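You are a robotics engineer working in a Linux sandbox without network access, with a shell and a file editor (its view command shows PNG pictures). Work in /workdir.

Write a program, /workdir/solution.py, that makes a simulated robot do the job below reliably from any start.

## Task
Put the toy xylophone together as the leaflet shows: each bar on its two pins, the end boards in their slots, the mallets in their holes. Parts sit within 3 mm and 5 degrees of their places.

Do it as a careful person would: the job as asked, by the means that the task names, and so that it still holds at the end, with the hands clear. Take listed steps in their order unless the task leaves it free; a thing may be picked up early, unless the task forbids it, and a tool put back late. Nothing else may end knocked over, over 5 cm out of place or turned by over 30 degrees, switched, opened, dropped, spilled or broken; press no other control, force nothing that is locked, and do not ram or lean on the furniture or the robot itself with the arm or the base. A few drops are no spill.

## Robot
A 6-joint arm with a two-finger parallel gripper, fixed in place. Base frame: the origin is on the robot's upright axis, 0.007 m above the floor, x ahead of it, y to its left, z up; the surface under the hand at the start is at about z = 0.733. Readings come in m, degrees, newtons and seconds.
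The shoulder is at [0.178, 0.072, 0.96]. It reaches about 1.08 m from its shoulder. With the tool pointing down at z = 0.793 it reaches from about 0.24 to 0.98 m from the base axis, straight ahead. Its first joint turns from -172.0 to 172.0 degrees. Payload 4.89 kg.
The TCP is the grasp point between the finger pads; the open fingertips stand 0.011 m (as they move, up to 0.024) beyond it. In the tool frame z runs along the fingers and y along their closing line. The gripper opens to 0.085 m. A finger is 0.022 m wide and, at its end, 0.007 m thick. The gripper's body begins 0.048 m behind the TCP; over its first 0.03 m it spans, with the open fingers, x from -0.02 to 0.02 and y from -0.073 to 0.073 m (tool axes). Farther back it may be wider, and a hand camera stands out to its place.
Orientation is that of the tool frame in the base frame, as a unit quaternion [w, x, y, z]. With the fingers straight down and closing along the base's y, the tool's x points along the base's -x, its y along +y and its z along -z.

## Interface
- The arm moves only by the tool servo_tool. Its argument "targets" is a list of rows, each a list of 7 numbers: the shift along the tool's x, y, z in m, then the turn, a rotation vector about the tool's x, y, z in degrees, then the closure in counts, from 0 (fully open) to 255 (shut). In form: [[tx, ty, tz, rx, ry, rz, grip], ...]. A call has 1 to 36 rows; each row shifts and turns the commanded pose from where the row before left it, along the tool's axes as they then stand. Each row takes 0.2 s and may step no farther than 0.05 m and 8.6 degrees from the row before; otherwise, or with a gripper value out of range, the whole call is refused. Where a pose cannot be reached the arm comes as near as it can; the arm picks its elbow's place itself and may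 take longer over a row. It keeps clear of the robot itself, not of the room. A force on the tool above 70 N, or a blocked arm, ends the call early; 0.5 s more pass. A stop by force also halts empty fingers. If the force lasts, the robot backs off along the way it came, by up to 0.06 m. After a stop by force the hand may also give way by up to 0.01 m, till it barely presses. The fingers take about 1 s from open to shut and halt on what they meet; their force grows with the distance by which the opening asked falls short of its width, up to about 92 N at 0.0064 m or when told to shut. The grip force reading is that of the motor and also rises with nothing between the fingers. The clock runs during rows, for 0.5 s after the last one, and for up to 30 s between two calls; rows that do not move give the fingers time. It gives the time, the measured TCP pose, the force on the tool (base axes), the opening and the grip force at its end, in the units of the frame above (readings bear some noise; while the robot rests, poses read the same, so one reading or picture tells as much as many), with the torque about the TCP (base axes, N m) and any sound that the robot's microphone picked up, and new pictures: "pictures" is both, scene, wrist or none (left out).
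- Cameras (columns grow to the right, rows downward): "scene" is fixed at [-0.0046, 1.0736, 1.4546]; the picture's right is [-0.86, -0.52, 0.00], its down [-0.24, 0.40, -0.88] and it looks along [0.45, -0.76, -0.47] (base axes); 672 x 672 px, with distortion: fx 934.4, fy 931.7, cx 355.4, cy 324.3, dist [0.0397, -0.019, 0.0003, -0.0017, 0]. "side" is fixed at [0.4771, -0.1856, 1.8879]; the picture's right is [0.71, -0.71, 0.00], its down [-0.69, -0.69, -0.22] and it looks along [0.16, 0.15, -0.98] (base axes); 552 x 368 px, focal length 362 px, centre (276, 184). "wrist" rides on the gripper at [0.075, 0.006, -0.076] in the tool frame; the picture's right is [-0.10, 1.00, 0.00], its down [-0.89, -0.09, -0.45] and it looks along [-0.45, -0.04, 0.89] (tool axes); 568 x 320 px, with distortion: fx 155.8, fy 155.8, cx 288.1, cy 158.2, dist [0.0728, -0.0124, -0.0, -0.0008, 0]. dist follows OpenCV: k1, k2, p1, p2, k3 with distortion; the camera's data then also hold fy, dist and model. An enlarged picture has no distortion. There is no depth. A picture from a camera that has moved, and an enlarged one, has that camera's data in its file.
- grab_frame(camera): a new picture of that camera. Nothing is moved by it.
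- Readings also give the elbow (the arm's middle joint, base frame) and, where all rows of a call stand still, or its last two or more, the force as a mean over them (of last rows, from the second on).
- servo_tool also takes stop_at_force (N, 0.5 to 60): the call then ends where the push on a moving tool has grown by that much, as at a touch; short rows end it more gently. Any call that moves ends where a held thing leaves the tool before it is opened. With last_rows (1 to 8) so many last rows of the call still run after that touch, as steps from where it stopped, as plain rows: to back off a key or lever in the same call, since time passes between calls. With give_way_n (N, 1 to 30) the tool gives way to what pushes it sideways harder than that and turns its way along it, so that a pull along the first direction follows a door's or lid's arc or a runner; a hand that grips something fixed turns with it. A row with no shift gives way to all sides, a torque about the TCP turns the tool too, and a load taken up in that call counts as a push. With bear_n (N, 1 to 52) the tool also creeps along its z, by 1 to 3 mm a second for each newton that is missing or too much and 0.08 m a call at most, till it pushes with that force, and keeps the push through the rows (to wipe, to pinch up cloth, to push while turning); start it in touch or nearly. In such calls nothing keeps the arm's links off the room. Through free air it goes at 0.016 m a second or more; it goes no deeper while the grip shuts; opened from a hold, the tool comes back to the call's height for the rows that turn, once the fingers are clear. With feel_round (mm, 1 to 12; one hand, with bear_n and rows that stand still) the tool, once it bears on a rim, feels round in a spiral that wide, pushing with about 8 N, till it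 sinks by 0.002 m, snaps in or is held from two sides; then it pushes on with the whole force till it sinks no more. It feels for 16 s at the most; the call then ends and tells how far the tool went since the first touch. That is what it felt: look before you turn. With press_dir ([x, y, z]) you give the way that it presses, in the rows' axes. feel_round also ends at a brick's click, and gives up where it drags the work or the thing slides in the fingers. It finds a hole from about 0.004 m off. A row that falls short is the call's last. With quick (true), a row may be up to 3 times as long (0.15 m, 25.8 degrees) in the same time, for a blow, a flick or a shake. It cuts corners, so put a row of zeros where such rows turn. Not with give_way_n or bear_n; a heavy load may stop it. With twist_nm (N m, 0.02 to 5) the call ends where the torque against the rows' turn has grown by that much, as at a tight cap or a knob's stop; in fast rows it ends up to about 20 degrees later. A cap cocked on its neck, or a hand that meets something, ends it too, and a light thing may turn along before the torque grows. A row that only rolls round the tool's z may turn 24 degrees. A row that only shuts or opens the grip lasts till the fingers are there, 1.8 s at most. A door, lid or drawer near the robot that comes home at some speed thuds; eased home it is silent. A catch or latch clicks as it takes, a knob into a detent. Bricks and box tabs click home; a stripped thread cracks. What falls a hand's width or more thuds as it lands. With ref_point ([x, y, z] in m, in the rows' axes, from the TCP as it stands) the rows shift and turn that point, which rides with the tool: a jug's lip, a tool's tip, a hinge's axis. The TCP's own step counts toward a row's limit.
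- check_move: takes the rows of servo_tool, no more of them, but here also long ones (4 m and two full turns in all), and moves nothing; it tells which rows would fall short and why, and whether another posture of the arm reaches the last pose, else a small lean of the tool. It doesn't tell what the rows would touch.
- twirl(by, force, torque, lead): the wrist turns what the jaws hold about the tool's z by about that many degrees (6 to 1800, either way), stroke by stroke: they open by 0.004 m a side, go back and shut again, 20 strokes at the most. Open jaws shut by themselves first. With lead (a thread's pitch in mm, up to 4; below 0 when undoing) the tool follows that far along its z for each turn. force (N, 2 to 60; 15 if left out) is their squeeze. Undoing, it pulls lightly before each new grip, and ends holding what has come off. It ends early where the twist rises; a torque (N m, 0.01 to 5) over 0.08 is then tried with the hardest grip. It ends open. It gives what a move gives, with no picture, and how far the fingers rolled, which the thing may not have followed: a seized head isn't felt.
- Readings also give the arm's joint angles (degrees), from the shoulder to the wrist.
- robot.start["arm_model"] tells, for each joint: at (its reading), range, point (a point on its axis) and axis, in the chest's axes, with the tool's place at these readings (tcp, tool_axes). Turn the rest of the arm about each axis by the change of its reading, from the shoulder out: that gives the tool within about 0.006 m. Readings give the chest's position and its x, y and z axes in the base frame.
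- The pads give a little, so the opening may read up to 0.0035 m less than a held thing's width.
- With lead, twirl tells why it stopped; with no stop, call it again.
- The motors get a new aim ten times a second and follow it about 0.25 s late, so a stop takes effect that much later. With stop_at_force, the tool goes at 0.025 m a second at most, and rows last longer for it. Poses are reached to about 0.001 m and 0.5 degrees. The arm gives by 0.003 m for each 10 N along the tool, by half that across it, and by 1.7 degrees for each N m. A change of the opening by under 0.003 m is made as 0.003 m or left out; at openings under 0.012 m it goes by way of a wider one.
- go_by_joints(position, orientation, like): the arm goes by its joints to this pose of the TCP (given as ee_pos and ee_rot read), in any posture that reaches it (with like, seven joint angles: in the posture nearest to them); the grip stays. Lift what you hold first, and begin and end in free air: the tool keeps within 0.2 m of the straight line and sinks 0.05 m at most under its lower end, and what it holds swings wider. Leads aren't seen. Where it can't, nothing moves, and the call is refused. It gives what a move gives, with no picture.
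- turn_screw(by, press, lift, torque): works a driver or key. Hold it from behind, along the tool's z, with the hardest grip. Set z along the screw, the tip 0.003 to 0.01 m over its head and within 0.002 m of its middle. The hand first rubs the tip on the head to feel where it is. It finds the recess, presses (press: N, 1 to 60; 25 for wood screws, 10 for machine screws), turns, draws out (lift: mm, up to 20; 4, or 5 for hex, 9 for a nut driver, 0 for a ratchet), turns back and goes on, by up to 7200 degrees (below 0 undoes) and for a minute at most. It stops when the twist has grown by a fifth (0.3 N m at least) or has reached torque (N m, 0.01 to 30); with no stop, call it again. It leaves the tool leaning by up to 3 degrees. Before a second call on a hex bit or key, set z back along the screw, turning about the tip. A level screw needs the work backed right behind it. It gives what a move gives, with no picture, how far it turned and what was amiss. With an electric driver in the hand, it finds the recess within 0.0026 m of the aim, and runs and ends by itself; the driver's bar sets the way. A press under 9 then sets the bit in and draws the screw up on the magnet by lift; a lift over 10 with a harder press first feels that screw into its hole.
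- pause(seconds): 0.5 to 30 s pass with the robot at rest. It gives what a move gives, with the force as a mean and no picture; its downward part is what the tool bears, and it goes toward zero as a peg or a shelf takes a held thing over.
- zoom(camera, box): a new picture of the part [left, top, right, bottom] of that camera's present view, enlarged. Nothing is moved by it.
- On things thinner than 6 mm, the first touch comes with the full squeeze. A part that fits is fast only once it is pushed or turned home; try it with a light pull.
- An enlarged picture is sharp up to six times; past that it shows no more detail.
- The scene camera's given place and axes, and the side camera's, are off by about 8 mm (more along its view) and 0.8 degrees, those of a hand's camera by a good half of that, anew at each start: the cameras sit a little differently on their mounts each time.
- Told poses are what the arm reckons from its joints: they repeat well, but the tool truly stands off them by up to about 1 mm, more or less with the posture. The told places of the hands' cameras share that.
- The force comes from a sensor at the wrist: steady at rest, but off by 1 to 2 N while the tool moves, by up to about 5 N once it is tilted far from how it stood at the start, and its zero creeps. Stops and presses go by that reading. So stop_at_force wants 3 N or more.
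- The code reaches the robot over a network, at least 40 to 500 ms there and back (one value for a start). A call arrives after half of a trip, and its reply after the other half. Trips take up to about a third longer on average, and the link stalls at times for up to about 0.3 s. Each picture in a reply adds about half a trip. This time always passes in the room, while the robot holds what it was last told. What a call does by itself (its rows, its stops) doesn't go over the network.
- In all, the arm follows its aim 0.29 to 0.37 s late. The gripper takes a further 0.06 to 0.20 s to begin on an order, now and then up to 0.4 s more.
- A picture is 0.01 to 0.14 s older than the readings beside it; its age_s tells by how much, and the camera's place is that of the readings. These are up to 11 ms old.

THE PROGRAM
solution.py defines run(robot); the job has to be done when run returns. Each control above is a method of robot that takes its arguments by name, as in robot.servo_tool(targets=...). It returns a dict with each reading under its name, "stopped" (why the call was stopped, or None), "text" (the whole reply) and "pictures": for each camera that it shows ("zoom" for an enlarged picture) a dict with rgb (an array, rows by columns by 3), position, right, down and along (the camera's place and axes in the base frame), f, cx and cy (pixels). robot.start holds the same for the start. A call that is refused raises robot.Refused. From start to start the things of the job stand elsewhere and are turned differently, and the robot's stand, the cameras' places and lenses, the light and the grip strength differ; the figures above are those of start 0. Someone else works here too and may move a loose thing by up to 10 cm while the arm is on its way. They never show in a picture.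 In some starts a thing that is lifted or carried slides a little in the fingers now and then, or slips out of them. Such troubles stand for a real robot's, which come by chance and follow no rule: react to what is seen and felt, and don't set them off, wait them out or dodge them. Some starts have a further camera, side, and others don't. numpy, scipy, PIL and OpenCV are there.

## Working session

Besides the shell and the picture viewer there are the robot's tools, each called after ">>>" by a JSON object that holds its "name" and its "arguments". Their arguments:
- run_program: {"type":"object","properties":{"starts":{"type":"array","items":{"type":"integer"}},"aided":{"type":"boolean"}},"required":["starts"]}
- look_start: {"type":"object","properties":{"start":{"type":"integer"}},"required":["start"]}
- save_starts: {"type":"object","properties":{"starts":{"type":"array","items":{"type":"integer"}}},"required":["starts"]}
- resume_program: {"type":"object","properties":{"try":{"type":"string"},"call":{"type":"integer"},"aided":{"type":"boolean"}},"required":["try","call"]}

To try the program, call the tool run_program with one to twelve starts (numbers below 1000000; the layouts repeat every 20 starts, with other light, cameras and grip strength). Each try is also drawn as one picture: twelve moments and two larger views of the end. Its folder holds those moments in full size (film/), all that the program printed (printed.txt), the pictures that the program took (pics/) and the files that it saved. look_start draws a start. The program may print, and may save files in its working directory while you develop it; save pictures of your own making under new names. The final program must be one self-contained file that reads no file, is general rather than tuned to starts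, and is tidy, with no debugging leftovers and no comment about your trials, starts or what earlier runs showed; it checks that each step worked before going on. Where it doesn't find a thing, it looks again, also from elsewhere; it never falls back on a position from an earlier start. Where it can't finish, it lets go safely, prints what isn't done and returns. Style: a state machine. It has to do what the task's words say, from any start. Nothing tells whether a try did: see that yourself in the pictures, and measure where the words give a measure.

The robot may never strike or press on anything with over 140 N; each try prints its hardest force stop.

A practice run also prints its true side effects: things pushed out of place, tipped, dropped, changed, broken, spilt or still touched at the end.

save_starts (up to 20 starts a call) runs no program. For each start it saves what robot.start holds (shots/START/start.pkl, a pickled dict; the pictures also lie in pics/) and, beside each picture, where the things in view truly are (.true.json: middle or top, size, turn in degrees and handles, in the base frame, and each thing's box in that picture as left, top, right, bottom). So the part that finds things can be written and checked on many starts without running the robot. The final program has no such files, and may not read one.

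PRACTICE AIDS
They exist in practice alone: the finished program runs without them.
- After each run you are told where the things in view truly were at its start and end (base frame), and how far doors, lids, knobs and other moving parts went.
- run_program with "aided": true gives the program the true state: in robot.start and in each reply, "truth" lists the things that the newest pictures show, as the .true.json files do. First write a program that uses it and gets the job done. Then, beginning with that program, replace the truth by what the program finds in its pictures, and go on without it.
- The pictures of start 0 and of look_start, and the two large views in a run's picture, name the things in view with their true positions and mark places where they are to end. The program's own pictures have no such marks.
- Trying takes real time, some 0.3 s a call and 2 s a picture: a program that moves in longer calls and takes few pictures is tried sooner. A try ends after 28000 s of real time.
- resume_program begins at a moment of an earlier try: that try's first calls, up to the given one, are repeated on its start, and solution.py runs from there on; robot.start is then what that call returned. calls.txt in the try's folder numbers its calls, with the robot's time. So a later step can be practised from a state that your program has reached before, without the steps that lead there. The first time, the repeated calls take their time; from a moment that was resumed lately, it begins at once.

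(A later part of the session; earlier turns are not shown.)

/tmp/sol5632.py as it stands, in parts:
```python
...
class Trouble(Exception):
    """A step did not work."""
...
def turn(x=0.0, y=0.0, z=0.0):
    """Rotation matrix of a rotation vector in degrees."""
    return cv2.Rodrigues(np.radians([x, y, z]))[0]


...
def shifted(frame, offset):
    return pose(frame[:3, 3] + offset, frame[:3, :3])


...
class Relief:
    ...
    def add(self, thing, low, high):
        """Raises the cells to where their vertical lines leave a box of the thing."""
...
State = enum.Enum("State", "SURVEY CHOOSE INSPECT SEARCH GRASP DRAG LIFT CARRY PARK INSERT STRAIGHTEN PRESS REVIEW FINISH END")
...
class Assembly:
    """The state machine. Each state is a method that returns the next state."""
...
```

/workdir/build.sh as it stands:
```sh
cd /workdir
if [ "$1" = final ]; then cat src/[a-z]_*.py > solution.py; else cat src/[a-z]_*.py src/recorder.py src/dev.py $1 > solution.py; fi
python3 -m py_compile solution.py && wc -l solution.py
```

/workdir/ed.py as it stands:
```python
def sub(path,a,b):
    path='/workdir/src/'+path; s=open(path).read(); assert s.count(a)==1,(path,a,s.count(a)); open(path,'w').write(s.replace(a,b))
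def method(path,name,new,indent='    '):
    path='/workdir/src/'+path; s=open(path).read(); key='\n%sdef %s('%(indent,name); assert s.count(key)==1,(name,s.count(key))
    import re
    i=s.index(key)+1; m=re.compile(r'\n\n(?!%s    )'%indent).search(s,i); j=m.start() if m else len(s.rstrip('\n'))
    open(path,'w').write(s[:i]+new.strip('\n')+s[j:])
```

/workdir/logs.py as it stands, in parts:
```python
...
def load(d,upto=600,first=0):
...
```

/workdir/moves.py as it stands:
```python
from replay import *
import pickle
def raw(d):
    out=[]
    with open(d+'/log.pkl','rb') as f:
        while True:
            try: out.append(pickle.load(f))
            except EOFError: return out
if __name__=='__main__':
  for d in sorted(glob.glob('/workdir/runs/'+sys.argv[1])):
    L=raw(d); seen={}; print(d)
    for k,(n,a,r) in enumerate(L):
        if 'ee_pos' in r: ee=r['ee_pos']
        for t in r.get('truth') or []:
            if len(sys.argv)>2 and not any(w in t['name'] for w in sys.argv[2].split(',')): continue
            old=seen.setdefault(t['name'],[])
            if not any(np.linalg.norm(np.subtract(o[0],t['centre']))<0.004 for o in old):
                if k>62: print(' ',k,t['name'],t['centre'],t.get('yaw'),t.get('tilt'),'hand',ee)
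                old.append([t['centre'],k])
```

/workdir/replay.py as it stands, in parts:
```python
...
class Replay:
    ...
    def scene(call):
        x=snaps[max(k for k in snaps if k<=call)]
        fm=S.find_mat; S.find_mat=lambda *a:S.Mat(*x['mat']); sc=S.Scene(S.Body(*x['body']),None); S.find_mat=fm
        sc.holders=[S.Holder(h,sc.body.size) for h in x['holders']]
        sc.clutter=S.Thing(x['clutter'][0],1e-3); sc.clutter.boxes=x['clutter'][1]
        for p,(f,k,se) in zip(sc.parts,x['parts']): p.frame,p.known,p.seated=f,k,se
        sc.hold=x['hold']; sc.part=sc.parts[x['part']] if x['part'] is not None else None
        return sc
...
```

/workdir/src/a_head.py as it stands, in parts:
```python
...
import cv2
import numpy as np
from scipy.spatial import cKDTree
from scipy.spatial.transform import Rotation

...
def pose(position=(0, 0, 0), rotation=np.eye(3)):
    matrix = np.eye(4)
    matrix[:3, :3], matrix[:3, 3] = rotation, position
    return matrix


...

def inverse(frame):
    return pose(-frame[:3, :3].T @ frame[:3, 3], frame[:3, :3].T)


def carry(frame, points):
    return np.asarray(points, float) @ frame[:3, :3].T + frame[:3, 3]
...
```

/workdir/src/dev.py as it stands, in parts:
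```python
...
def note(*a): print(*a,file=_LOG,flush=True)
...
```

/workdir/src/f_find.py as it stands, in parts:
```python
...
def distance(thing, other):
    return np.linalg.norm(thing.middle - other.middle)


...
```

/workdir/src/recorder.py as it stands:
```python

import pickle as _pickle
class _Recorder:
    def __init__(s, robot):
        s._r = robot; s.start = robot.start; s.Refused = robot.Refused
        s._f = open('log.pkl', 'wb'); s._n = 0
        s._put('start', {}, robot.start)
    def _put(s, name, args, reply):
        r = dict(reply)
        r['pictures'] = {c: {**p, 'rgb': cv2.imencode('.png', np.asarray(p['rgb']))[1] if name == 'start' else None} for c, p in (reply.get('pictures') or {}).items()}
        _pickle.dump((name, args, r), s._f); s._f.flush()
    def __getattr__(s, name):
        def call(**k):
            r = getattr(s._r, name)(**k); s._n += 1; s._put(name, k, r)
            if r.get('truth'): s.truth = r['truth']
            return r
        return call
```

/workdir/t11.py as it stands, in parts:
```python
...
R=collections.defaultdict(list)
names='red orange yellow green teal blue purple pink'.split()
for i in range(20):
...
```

```bash
cd /workdir && python3 - <<'EOF'
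import pickle,numpy as np
f=open('runs/015_start204/snap.pkl','rb'); o=[]
while True:
    try: x=pickle.load(f)
    except EOFError: break
    R=x['body'][0][:3,:3]; o.append((x['call'],'%.0e'%np.abs(R.T@R-np.eye(3)).max()))
print(o[::8],o[-1])
EOF
cat > /tmp/e.py <<'EOF'
from ed import *
sub('a_head.py','''def inverse(frame):
    return pose(-frame[:3, :3].T @ frame[:3, 3], frame[:3, :3].T)


''','')
sub('a_head.py','''import numpy as np
''','''import numpy as np
from numpy.linalg import inv as inverse
''')
EOF
PYTHONPATH=. python3 /tmp/e.py && bash build.sh; sed -n '/end board call 296/,/CHOOSE/p' runs/015_start214/dev.txt | cut -c1-170;  sed -n '/INSPECT end board call 318/,/CHOOSE/p' runs/015_start9/dev.txt | cut -c1-170
```

```text
[(61, '3e-16'), (91, '5e-15'), (120, '4e-14'), (155, '4e-13'), (185, '3e-12'), (221, '9e-11'), (260, '3e-10'), (323, '8e-10'), (357, '2e-08'), (387, '6e-07'), (415, '5e-06'), (446, '5e-05'), (486, '1e-03'), (527, '1e-02'), (563, '4e-02')] (568, '4e-02')
1608 solution.py
== INSPECT end board call 296 t=627 real=889
  track end board True [-0.3 -0.6 -0.3] [-0.3  0.1 -0.2] sup 1.00 misfit 135.3 14.1 tilt 0.3
== GRASP end board call 300 t=634 real=895
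  grasp c2.3 (0, 0, 72) ang[10.9 17.7  3.3] op13
  settle [-0.3 -0.2  0.3]
== LIFT end board call 310 t=654 real=910
== CARRY end board call 311 t=656 real=914
  release short 0.0 ang [-3.2 17.8 -1. ]
== INSERT end board call 313 t=664 real=923
  hold [-0.4  0.5  0.9] [-0.2  0.3 -0.4] ['0.96', '1.00'] open 7.6/7.7
  body True [0.3 0.2 0. ] [ 0.  0. -0.] sup 0.88
  release short 0.0 ang [-2.8 18.1 -0.7]
  settle [-0.   0.1  0.2]
  TOUCH 5 [-0.2 -0.6 22.4] [-1.0, -1.0, -0.5] stopped in row 6: the force on the tool changed by as much a
== INSERT end board call 318 t=671 real=933
  hold [ 0.5  0.3 -0.2] [ 0.  -0.2 -0.2] ['0.94', '0.99'] open 7.6/7.7
  body True [-0.   0.1  0. ] [0. 0. 0.] sup 0.91
  release short 0.0 ang [-2.6 18.  -0.7]
  settle [-0.1 -0.3 -0.4]
  TOUCH 5 [-0.4 -0.2 22.5] [-0.3, -1.1, -0.9] stopped in row 7: the force on the tool changed by as much a
== INSERT end board call 323 t=677 real=942
  hold [ 0. -0. -0.] [ 0.3 -0.2  0.1] ['0.92', '1.00'] open 7.6/7.7
  body True [ 0.1 -0.1  0. ] [ 0.  0. -0.] sup 0.89
  release short 0.0 ang [-2.7 17.7 -0.9]
  settle [ 0.1  0.4 -0.2]
  TOUCH 5 [-0.2 -0.   6. ] [0.2, 0.0, -0.2] stopped in row 15: the force on the tool changed by as much 
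== INSPECT end board call 331 t=689 real=959
  body True [-0.2  0.   0. ] [ 0.  0. -0.] sup 0.92
  track end board True [ 0.6 -0.5  0.8] [ 0.1 -0.2  0.2] sup 0.97 misfit 1.1 0.3 tilt 0.2
== CHOOSE end board call 336 t=696 real=968
== INSPECT end board call 318 t=682 real=946
  track end board True [-0.2  0.7  1.7] [-0.1 -0.3 -0.1] sup 0.89 misfit 196.2 7.4 tilt 0.3
== GRASP end board call 322 t=690 real=952
  grasp c1.3 (0, 0, 72) ang[10.   5.9  0.9] op13
  settle [ 0.2  0.1 -0.2]
== LIFT end board call 328 t=704 real=963
== CARRY end board call 329 t=706 real=967
  release short 0.0 ang [17.5  5.7  1.8]
== INSERT end board call 331 t=714 real=976
  hold [-0.5  0.2 -1.5] [-0.5  0.1  0.5] ['1.00', '1.00'] open 8.7/8.7
  body True [-0.6  0.1  0. ] [ 0.   0.  -0.1] sup 0.95
  release short 0.0 ang [16.9  5.8  1.2]
  settle [-0.  -0.4 -0.6]
  TOUCH 5 [-0.4  0.1 24.9] [0.4, 0.4, -0.6] stopped in row 7: the force on the tool changed by as much a
== INSERT end board call 339 t=724 real=988
  hold [0.1 0.  0. ] [ 0.1 -0.   0.4] ['1.00', '1.00'] open 8.7/8.7
  body True [-0. -0.  0.] [0. 0. 0.] sup 0.94
  release short 0.0 ang [16.5  5.8  1.2]
  settle [-0.1 -0.5  0.4]
  TOUCH 5 [ 0.1 -0.1  5.2] [0.3, 0.1, 0.9] stopped in row 16: the force on the tool changed by as much 
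== INSPECT end board call 346 t=736 real=1003
  body True [ 0.4 -0.1  0. ] [ 0.  0. -0.] sup 0.88
  track end board True [ 0.1 -0.1  0.7] [-0.3 -0.2 -0.8] sup 0.92 misfit 0.8 0.8 tilt 0.3
== CHOOSE end board call 351 t=742 real=1011
```

```bash
cd /workdir && cat tr.py; python3 - <<'EOF'
import pickle
f=open('runs/015_start205/log.pkl','rb'); T=None
while True:
    try: n,a,r=pickle.load(f)
    except EOFError: break
    if r.get('truth'): T=r['truth']
for t in T: print(t)
EOF
```

```text
# tr.py RUN name k0 k1 : truth of a thing per call
from moves import *
L=raw(rundir(sys.argv[1]))
for k in range(int(sys.argv[3]),int(sys.argv[4])+1):
    n,a,r=L[k]
    if 'ee_pos' in r: ee=r['ee_pos']; print(k,r['time_s'],ee,'w%.1f'%(r['grip_width']*1e3),r['force'],r['ft_torque'],end=' ')
    else: print(k,n,a.get('camera'),end=' ')
    T=[t for t in r.get('truth') or [] if sys.argv[2] in t['name']]
    if T: t=min(T,key=lambda t:np.linalg.norm(np.subtract(t['centre'],ee)[:2])); print(t['centre'],t.get('yaw'),t.get('tilt'))
    else: print()
{'name': 'xylophone body', 'centre': [0.695, 0.014, 0.799], 'size': [0.293, 0.148, 0.08], 'yaw': -99.0, 'tilt': 0, 'foot_top_z': [0.759, 0.838]}
{'name': 'red xylophone bar', 'centre': [0.71, 0.11, 0.824], 'size': [0.022, 0.125, 0.011], 'yaw': 80.0, 'tilt': 0, 'foot_top_z': [0.818, 0.829]}
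{'name': 'orange xylophone bar', 'centre': [0.707, 0.083, 0.824], 'size': [0.022, 0.12, 0.011], 'yaw': 81.0, 'tilt': 0, 'foot_top_z': [0.818, 0.829]}
{'name': 'yellow xylophone bar', 'centre': [0.702, 0.056, 0.824], 'size': [0.022, 0.114, 0.011], 'yaw': 81.0, 'tilt': 0, 'foot_top_z': [0.818, 0.829]}
{'name': 'green xylophone bar', 'centre': [0.697, 0.028, 0.824], 'size': [0.022, 0.109, 0.011], 'yaw': -101.0, 'tilt': 0, 'foot_top_z': [0.818, 0.829]}
{'name': 'teal xylophone bar', 'centre': [0.693, 0.0, 0.824], 'size': [0.022, 0.103, 0.011], 'yaw': 81.0, 'tilt': 0, 'foot_top_z': [0.818, 0.829]}
{'name': 'blue xylophone bar', 'centre': [0.689, -0.027, 0.824], 'size': [0.022, 0.097, 0.011], 'yaw': 81.0, 'tilt': 0, 'foot_top_z': [0.818, 0.829]}
{'name': 'purple xylophone bar', 'centre': [0.685, -0.055, 0.824], 'size': [0.022, 0.092, 0.011], 'yaw': 80.0, 'tilt': 0, 'foot_top_z': [0.818, 0.829]}
{'name': 'pink xylophone bar', 'centre': [0.679, -0.082, 0.824], 'size': [0.022, 0.086, 0.011], 'yaw': 81.0, 'tilt': 0, 'foot_top_z': [0.818, 0.829]}
{'name': 'gold end board', 'centre': [0.716, 0.145, 0.851], 'size': [0.007, 0.066, 0.091], 'yaw': -99.0, 'tilt': 0, 'foot_top_z': [0.805, 0.896]}
{'name': 'toy mallet', 'centre': [0.619, -0.071, 0.825], 'size': [0.024, 0.024, 0.122], 'yaw': -21.0, 'tilt': 0, 'foot_top_z': [0.764, 0.887]}
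{'name': 'gold end board', 'centre': [0.674, -0.116, 0.851], 'size': [0.007, 0.066, 0.091], 'yaw': -99.0, 'tilt': 0, 'foot_top_z': [0.805, 0.896]}
{'name': 'toy mallet', 'centre': [0.74, -0.092, 0.826], 'size': [0.024, 0.024, 0.122], 'yaw': 46.0, 'tilt': 0, 'foot_top_z': [0.764, 0.887]}
{'name': 'grey felt board', 'centre': [0.742, 0.032, 0.754], 'size': [0.778, 0.265, 0.01], 'yaw': -92.0, 'tilt': 0, 'foot_top_z': [0.748, 0.759]}
{'name': 'holding block', 'centre': [0.819, 0.261, 0.77], 'size': [0.111, 0.056, 0.023], 'yaw': 115.0, 'tilt': 0, 'foot_top_z': [0.759, 0.782]}
```

```bash
cd /workdir && cat > chk.py <<'EOF'
# chk.py GLOB : true end misfits of aided runs
import sys,glob,pickle,numpy as np
C='red orange yellow green teal blue purple pink'.split()
for d in sorted(glob.glob('runs/'+sys.argv[1]),key=lambda d:int(d.split('start')[1])):
    f=open(d+'/log.pkl','rb'); TT=[]
    while True:
        try: n,a,r=pickle.load(f)
        except EOFError: break
        if r.get('truth'): TT.append(r['truth'])
    T=max(TT[-3:],key=len); b=[t for t in T if 'body' in t['name']][0]
    s=b['size'][0]/316.3; y=np.radians(b['yaw'])
    bd=[t for t in T if 'end board' in t['name']]
    v=np.subtract(bd[0]['centre'],bd[1]['centre'])[:2]; v*=np.sign(v@[np.cos(y),np.sin(y)]); y=np.arctan2(v[1],v[0])
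    R=np.array([[np.cos(y),np.sin(y),0],[-np.sin(y),np.cos(y),0],[0,0,1]]); o=np.array(b['centre'])-[0,0,43*s]; out={'bar':[],'board':[],'mallet':[]}
    for t in T:
        p=R@(t['centre']-o); n=t['name']; dy=abs((t['yaw']-np.degrees(y)+90)%180-90) if 'yaw' in t else 0
        if 'xylophone bar' in n: k,h='bar',((C.index(n.split()[0])-3.5)*30,0,70.2)
        elif 'end board' in n: k,h='board',(np.sign(p[0])*143.2,0,99.6)
        elif 'mallet' in n: k,h,dy='mallet',(105.1,np.sign(p[1])*66,71.8),0
        else: continue
        out[k].append((np.linalg.norm(p-np.multiply(h,s))*1e3,dy,min(t['tilt'],180-t['tilt'])))
    print(d[5:],*('%s n%d %.1fmm yaw%.1f tilt%d |'%(k,len(v),*np.max(v,0)) for k,v in out.items()))
EOF
python3 chk.py '015_*'; grep -n "inverse" src/a_head.py
```

```text
015_start9 bar n8 1.3mm yaw0.7 tilt0 | board n2 1.7mm yaw0.7 tilt0 | mallet n2 1.2mm yaw0.0 tilt0 |
015_start18 bar n8 1.5mm yaw0.6 tilt0 | board n2 0.2mm yaw0.4 tilt0 | mallet n2 0.9mm yaw0.0 tilt0 |
015_start112 bar n8 1.0mm yaw2.0 tilt0 | board n2 1.2mm yaw0.0 tilt0 | mallet n2 1.5mm yaw0.0 tilt1 |
015_start202 bar n8 1.2mm yaw1.1 tilt0 | board n2 1.1mm yaw0.1 tilt0 | mallet n2 1.3mm yaw0.0 tilt0 |
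015_start203 bar n8 1.5mm yaw1.0 tilt0 | board n2 0.6mm yaw0.0 tilt0 | mallet n2 1.5mm yaw0.0 tilt0 |
015_start204 bar n8 1.4mm yaw1.1 tilt0 | board n2 0.7mm yaw1.1 tilt0 | mallet n2 1.8mm yaw0.0 tilt0 |
015_start205 bar n8 1.1mm yaw1.9 tilt0 | board n2 1.1mm yaw0.1 tilt0 | mallet n2 1.6mm yaw0.0 tilt0 |
015_start206 bar n8 0.9mm yaw1.7 tilt0 | board n2 0.6mm yaw0.3 tilt0 | mallet n2 1.1mm yaw0.0 tilt1 |
015_start207 bar n8 1.8mm yaw1.4 tilt0 | board n2 1.3mm yaw0.6 tilt0 | mallet n2 1.8mm yaw0.0 tilt0 |
015_start208 bar n8 1.3mm yaw1.1 tilt0 | board n2 1.0mm yaw0.1 tilt0 | mallet n2 1.4mm yaw0.0 tilt0 |
015_start211 bar n8 1.6mm yaw1.1 tilt0 | board n2 1.0mm yaw0.1 tilt0 | mallet n2 1.5mm yaw0.0 tilt0 |
015_start214 bar n8 1.9mm yaw0.6 tilt0 | board n2 0.7mm yaw0.6 tilt0 | mallet n2 1.4mm yaw0.0 tilt0 |
15:from numpy.linalg import inv as inverse
```

```bash
cd /workdir && cat > src/exp3.py <<'EOF'

_done=set(); _rng=np.random.default_rng(5)
def _once(*k):
    if k in _done: return False
    _done.add(k); note('  HOOK',*k); return True
def _shove(things,length,yaw):
    c=pose(things[0].frame[:3,3]); a=abs(c[0,3])*1e5%360
    m=shifted(c,length*turn(z=a)[:,0])@pose(rotation=turn(z=yaw))@inverse(c)
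    for t in things: t.frame=m@t.frame
_choose=Assembly.choose
def _choose2(s):
    for p in s.scene.parts[4:8]: p.seated=True
    r=_choose(s)
    for p in s.scene.parts[4:8]: p.seated=False
    c=s.scene
    if c.parts.index(s.part)==9 and _once('holder'):
        h=min(c.holders,key=lambda h:distance(h,s.part)); _shove([h]+[p for p in c.parts[9:] if distance(p,h)<.1],0.06,15)
    return r
Assembly.choose=_choose2
_carry=Assembly.carry
def _carry2(s):
    c=s.scene; k=c.parts.index(s.part)
    if k in (1,2,3) and _once('body',k): _shove([c.body]+[p for p in c.parts if p.seated],*{1:(0.07,12),2:(0.005,1),3:(0.03,0)}[k])
    return _carry(s)
Assembly.carry=_carry2
_insert=Assembly.insert
def _insert2(s):
    k=s.scene.parts.index(s.part)
    if k in (0,8,10) and _once('park',k): s.tries[State.INSERT]=11
    if k==11: raise Trouble('test')
    return _insert(s)
Assembly.insert=_insert2
_inspect=Assembly.inspect
def _inspect2(s):
    r=_inspect(s)
    if r is State.CHOOSE and s.scene.parts.index(s.part)==2 and _once('press'): s.part.seated=False; return State.PRESS
    return r
Assembly.inspect=_inspect2
EOF
bash build.sh src/exp3.py
```

```text
1646 solution.py
```

>>> {"name": "run_program", "arguments": {"starts": [0,1,3,7,9,12], "aided": true}}

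```text
start 0: the program ran to its end; ended at 1009 s after 457 calls; force stops 0; side effects: none; picture: runs/016_start0/film.png
truly, at the start (base frame, m): xylophone body middle [0.596, 0.096, 0.789], turned -78.0 degrees; red xylophone bar middle [0.521, -0.204, 0.75], turned -42.0 degrees; orange xylophone bar middle [0.55, 0.431, 0.75], turned 6.0 degrees; yellow xylophone bar middle [0.675, -0.285, 0.75], turned 137.0 degrees; green xylophone bar middle [0.718, 0.22, 0.75], turned -27.0 degrees; teal xylophone bar middle [0.546, 0.323, 0.75], turned 90.0 degrees; blue xylophone bar middle [0.574, -0.098, 0.75], turned 72.0 degrees; purple xylophone bar middle [0.839, 0.254, 0.739], turned 103.0 degrees; pink xylophone bar middle [0.453, -0.351, 0.739], turned 67.0 degrees; gold end board middle [0.671, 0.42, 0.8], turned 81.0 degrees; toy mallet middle [0.659, 0.347, 0.818], turned 148.0 degrees; gold end board middle [0.71, -0.167, 0.8], turned -81.0 degrees; toy mallet middle [0.699, -0.095, 0.818], turned -156.0 degrees
truly, at the end (base frame, m): xylophone body middle [0.596, 0.096, 0.789], turned -78.0 degrees; red xylophone bar middle [0.573, 0.203, 0.817], turned -78.0 degrees; orange xylophone bar middle [0.58, 0.172, 0.817], turned -78.0 degrees; yellow xylophone bar middle [0.586, 0.142, 0.817], turned 101.0 degrees; green xylophone bar middle [0.594, 0.111, 0.817], turned -77.0 degrees; teal xylophone bar middle [0.546, 0.323, 0.75], turned 90.0 degrees; blue xylophone bar middle [0.574, -0.098, 0.75], turned 72.0 degrees; purple xylophone bar middle [0.839, 0.254, 0.739], turned 103.0 degrees; pink xylophone bar middle [0.453, -0.351, 0.739], turned 67.0 degrees; gold end board middle [0.565, 0.242, 0.847], turned 102.0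 degrees; toy mallet middle [0.687, 0.003, 0.819], turned 104.0 degrees; gold end board middle [0.628, -0.051, 0.847], turned -78.0 degrees; toy mallet middle [0.701, -0.097, 0.818], turned -162.0 degrees; holding block middle [0.705, -0.136, 0.757], turned 99.0 degrees; xylophone leaflet middle [0.925, -0.308, 0.866], turned -85.0 degrees; grey felt board middle [0.62, 0.107, 0.738], turned -85.0 degrees
Trouble: test.
Not in place: teal bar, blue bar, purple bar, pink bar, mallet

start 1: the program ran to its end; ended at 904 s after 438 calls; force stops 0; side effects: none; picture: runs/016_start1/film.png
truly, at the start (base frame, m): xylophone body middle [0.632, 0.098, 0.797], turned -88.0 degrees; red xylophone bar middle [0.599, 0.324, 0.758], turned -105.0 degrees; orange xylophone bar middle [0.624, -0.168, 0.758], turned -106.0 degrees; yellow xylophone bar middle [0.792, 0.202, 0.758], turned -178.0 degrees; green xylophone bar middle [0.623, -0.354, 0.748], turned 102.0 degrees; teal xylophone bar middle [0.62, 0.492, 0.758], turned 100.0 degrees; blue xylophone bar middle [0.485, -0.088, 0.748], turned 179.0 degrees; purple xylophone bar middle [0.759, 0.509, 0.758], turned 69.0 degrees; pink xylophone bar middle [0.762, -0.277, 0.758], turned 93.0 degrees; gold end board middle [0.753, 0.344, 0.808], turned -80.0 degrees; toy mallet middle [0.741, 0.415, 0.826], turned -18.0 degrees; gold end board middle [0.776, -0.202, 0.808], turned -95.0 degrees; toy mallet middle [0.781, -0.129, 0.826], turned -25.0 degrees
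truly, at the end (base frame, m): xylophone body middle [0.633, 0.098, 0.797], turned -88.0 degrees; red xylophone bar middle [0.63, 0.207, 0.825], turned -88.0 degrees; orange xylophone bar middle [0.631, 0.176, 0.825], turned -89.0 degrees; yellow xylophone bar middle [0.632, 0.144, 0.825], turned 91.0 degrees; green xylophone bar middle [0.632, 0.113, 0.825], turned 93.0 degrees; teal xylophone bar middle [0.62, 0.492, 0.758], turned 100.0 degrees; blue xylophone bar middle [0.485, -0.088, 0.748], turned 179.0 degrees; purple xylophone bar middle [0.759, 0.509, 0.758], turned 69.0 degrees; pink xylophone bar middle [0.762, -0.277, 0.758], turned 93.0 degrees; gold end board middle [0.628, 0.246, 0.855], turned -88.0 degrees; toy mallet middle [0.811, 0.42, 0.772], turned -143.0 degrees; gold end board middle [0.638, -0.05, 0.855], turned -88.0 degrees; toy mallet middle [0.704, -0.009, 0.827], turned -13.0 degrees; holding block middle [0.748, 0.374, 0.765], turned 100.0 degrees
Trouble: test.
Not in place: teal bar, blue bar, purple bar, pink bar, mallet

start 3: the program ran to its end; ended at 1143 s after 547 calls; force stops 0; side effects: none; picture: runs/016_start3/film.png
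truly, at the start (base frame, m): xylophone body middle [0.64, 0.062, 0.786], turned -92.0 degrees; red xylophone bar middle [0.702, -0.383, 0.739], turned 96.0 degrees; orange xylophone bar middle [0.6, 0.454, 0.749], turned -21.0 degrees; yellow xylophone bar middle [0.594, 0.316, 0.749], turned -170.0 degrees; green xylophone bar middle [0.573, -0.218, 0.749], turned 166.0 degrees; teal xylophone bar middle [0.854, 0.071, 0.739], turned -173.0 degrees; blue xylophone bar middle [0.755, 0.182, 0.749], turned -5.0 degrees; purple xylophone bar middle [0.651, -0.127, 0.749], turned 111.0 degrees; pink xylophone bar middle [0.94, 0.011, 0.739], turned 51.0 degrees; gold end board middle [0.728, 0.342, 0.797], turned 125.0 degrees; toy mallet middle [0.768, 0.285, 0.814], turned 8.0 degrees; gold end board middle [0.776, -0.235, 0.797], turned -91.0 degrees; toy mallet middle [0.778, -0.165, 0.814], turned 18.0 degrees
truly, at the end (base frame, m): xylophone body middle [0.64, 0.062, 0.786], turned -92.0 degrees; red xylophone bar middle [0.644, 0.166, 0.813], turned 88.0 degrees; orange xylophone bar middle [0.643, 0.137, 0.813], turned -92.0 degrees; yellow xylophone bar middle [0.643, 0.107, 0.813], turned 88.0 degrees; green xylophone bar middle [0.64, 0.077, 0.813], turned 88.0 degrees; teal xylophone bar middle [0.854, 0.071, 0.739], turned -173.0 degrees; blue xylophone bar middle [0.755, 0.182, 0.749], turned -5.0 degrees; purple xylophone bar middle [0.651, -0.127, 0.749], turned 111.0 degrees; pink xylophone bar middle [0.94, 0.011, 0.739], turned 51.0 degrees; gold end board middle [0.645, 0.205, 0.842], turned 88.0 degrees; toy mallet middle [0.768, 0.286, 0.814], turned 4.0 degrees; gold end board middle [0.635, -0.08, 0.842], turned -92.0 degrees; toy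 mallet middle [0.702, -0.045, 0.815], turned 16.0 degrees; holding block middle [0.745, 0.318, 0.756], turned -55.0 degrees; grey felt board middle [0.682, 0.07, 0.738], turned -89.0 degrees
The green bar is not in the fingers.
Trouble: test.
Not in place: teal bar, blue bar, purple bar, pink bar, mallet

start 7: the program ran to its end; ended at 890 s after 396 calls; force stops 0; side effects: none; picture: runs/016_start7/film.png
truly, at the start (base frame, m): xylophone body middle [0.765, -0.021, 0.802], turned -87.0 degrees; red xylophone bar middle [0.971, -0.151, 0.762], turned -59.0 degrees; orange xylophone bar middle [0.989, 0.075, 0.756], turned -175.0 degrees; yellow xylophone bar middle [0.633, 0.141, 0.765], turned -87.0 degrees; green xylophone bar middle [0.837, -0.424, 0.766], turned 111.0 degrees; teal xylophone bar middle [0.696, 0.354, 0.766], turned -29.0 degrees; blue xylophone bar middle [0.688, -0.264, 0.766], turned 115.0 degrees; purple xylophone bar middle [0.658, 0.235, 0.766], turned 175.0 degrees; pink xylophone bar middle [0.726, -0.399, 0.766], turned 126.0 degrees; gold end board middle [0.844, 0.246, 0.812], turned -90.0 degrees; toy mallet middle [0.844, 0.313, 0.828], turned -26.0 degrees; gold end board middle [0.877, -0.33, 0.812], turned -90.0 degrees; toy mallet middle [0.877, -0.263, 0.828], turned -55.0 degrees; grey felt board middle [0.786, -0.028, 0.755], turned -86.0 degrees; holding block middle [0.844, 0.275, 0.773], turned 90.0 degrees
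truly, at the end (base frame, m): xylophone body middle [0.765, -0.021, 0.802], turned -87.0 degrees; red xylophone bar middle [0.759, 0.078, 0.827], turned -86.0 degrees; orange xylophone bar middle [0.76, 0.051, 0.827], turned -87.0 degrees; yellow xylophone bar middle [0.762, 0.022, 0.827], turned -86.0 degrees; green xylophone bar middle [0.763, -0.007, 0.827], turned 93.0 degrees; teal xylophone bar middle [0.696, 0.354, 0.766], turned -29.0 degrees; blue xylophone bar middle [0.688, -0.264, 0.766], turned 115.0 degrees; purple xylophone bar middle [0.658, 0.235, 0.766], turned 175.0 degrees; pink xylophone bar middle [0.726, -0.399, 0.766], turned 126.0 degrees; gold end board middle [0.756, 0.116, 0.855], turned -87.0 degrees; toy mallet middle [0.834, -0.117, 0.829], turned -73.0 degrees; gold end board middle [0.773, -0.157, 0.855], turned -87.0 degrees; toy mallet middle [0.876, -0.264, 0.828], turned -56.0 degrees; holding block middle [0.877, -0.301, 0.773], turned 90.0 degrees; xylophone leaflet middle [1.088, -0.454, 0.882], turned -89.0 degrees; grey felt board middle [0.786, -0.028, 0.755], turned -86.0 degrees
Trouble: test.
Not in place: teal bar, blue bar, purple bar, pink bar, mallet

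start 9: the program ran to its end; ended at 931 s after 431 calls; force stops 0; side effects: none; picture: runs/016_start9/film.png
truly, at the start (base frame, m): xylophone body middle [0.759, 0.005, 0.8], turned -72.0 degrees; red xylophone bar middle [1.03, 0.005, 0.749], turned -177.0 degrees; orange xylophone bar middle [1.016, 0.227, 0.749], turned 179.0 degrees; yellow xylophone bar middle [0.736, 0.209, 0.76], turned -86.0 degrees; green xylophone bar middle [0.873, -0.411, 0.759], turned 10.0 degrees; teal xylophone bar middle [0.638, 0.336, 0.76], turned -158.0 degrees; blue xylophone bar middle [0.733, -0.225, 0.76], turned 128.0 degrees; purple xylophone bar middle [0.725, -0.327, 0.76], turned -19.0 degrees; pink xylophone bar middle [0.905, 0.111, 0.76], turned 16.0 degrees; gold end board middle [0.855, 0.294, 0.812], turned 102.0 degrees; toy mallet middle [0.87, 0.22, 0.83], turned -151.0 degrees; gold end board middle [0.91, -0.303, 0.812], turned -79.0 degrees; toy mallet middle [0.896, -0.229, 0.83], turned -180.0 degrees
truly, at the end (base frame, m): xylophone body middle [0.759, 0.005, 0.8], turned -72.0 degrees; red xylophone bar middle [0.726, 0.113, 0.829], turned -73.0 degrees; orange xylophone bar middle [0.736, 0.083, 0.829], turned 109.0 degrees; yellow xylophone bar middle [0.745, 0.053, 0.829], turned -72.0 degrees; green xylophone bar middle [0.755, 0.021, 0.829], turned 109.0 degrees; teal xylophone bar middle [0.638, 0.336, 0.76], turned -158.0 degrees; blue xylophone bar middle [0.733, -0.225, 0.76], turned 128.0 degrees; purple xylophone bar middle [0.725, -0.327, 0.76], turned -19.0 degrees; pink xylophone bar middle [0.905, 0.111, 0.76], turned 16.0 degrees; gold end board middle [0.712, 0.152, 0.86], turned 107.0 degrees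; toy mallet middle [0.861, -0.081, 0.831], turned -172.0 degrees; gold end board middle [0.806, -0.143, 0.86], turned -73.0 degrees; toy mallet middle [0.899, -0.227, 0.83], turned -167.0 degrees; holding block middle [0.904, -0.272, 0.767], turned 100.0 degrees; xylophone leaflet middle [1.082, -0.409, 0.876], turned -84.0 degrees; grey felt board middle [0.787, -0.006, 0.748], turned -85.0 degrees
Trouble: test.
Not in place: teal bar, blue bar, purple bar, pink bar, mallet

start 12: the program ran to its end; ended at 963 s after 402 calls; force stops 0; side effects: none; picture: runs/016_start12/film.png
truly, at the start (base frame, m): xylophone body middle [0.601, 0.039, 0.785], turned -86.0 degrees; red xylophone bar middle [0.469, -0.277, 0.75], turned 108.0 degrees; orange xylophone bar middle [0.586, 0.344, 0.75], turned -112.0 degrees; yellow xylophone bar middle [0.576, 0.22, 0.75], turned 87.0 degrees; green xylophone bar middle [0.576, -0.417, 0.739], turned -104.0 degrees; teal xylophone bar middle [0.642, 0.396, 0.75], turned -99.0 degrees; blue xylophone bar middle [0.582, -0.31, 0.75], turned 170.0 degrees; purple xylophone bar middle [0.55, -0.192, 0.75], turned -42.0 degrees; pink xylophone bar middle [0.61, 0.282, 0.75], turned 80.0 degrees; gold end board middle [0.705, 0.321, 0.795], turned 121.0 degrees; toy mallet middle [0.74, 0.264, 0.811], turned 90.0 degrees; gold end board middle [0.699, -0.224, 0.795], turned 38.0 degrees; toy mallet middle [0.646, -0.265, 0.811], turned -178.0 degrees; holding block middle [0.676, -0.242, 0.756], turned -142.0 degrees; xylophone leaflet middle [0.869, -0.444, 0.866], turned -94.0 degrees
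truly, at the end (base frame, m): xylophone body middle [0.601, 0.039, 0.785], turned -86.0 degrees; red xylophone bar middle [0.594, 0.139, 0.81], turned 93.0 degrees; orange xylophone bar middle [0.595, 0.11, 0.81], turned -86.0 degrees; yellow xylophone bar middle [0.597, 0.082, 0.81], turned 94.0 degrees; green xylophone bar middle [0.599, 0.054, 0.81], turned -86.0 degrees; teal xylophone bar middle [0.642, 0.396, 0.75], turned -99.0 degrees; blue xylophone bar middle [0.582, -0.31, 0.75], turned 170.0 degrees; purple xylophone bar middle [0.55, -0.192, 0.75], turned -42.0 degrees; pink xylophone bar middle [0.61, 0.282, 0.75], turned 80.0 degrees; gold end board middle [0.592, 0.175, 0.838], turned 94.0 degrees; toy mallet middle [0.67, -0.055, 0.812], turned 61.0 degrees; gold end board middle [0.611, -0.096, 0.838], turned 94.0 degrees; toy mallet middle [0.646, -0.264, 0.811], turned -168.0 degrees; holding block middle [0.676, -0.242, 0.756], turned -143.0 degrees; xylophone leaflet middle [0.869, -0.444, 0.866], turned -94.0 degrees
Trouble: test.
Not in place: teal bar, blue bar, purple bar, pink bar, mallet
```

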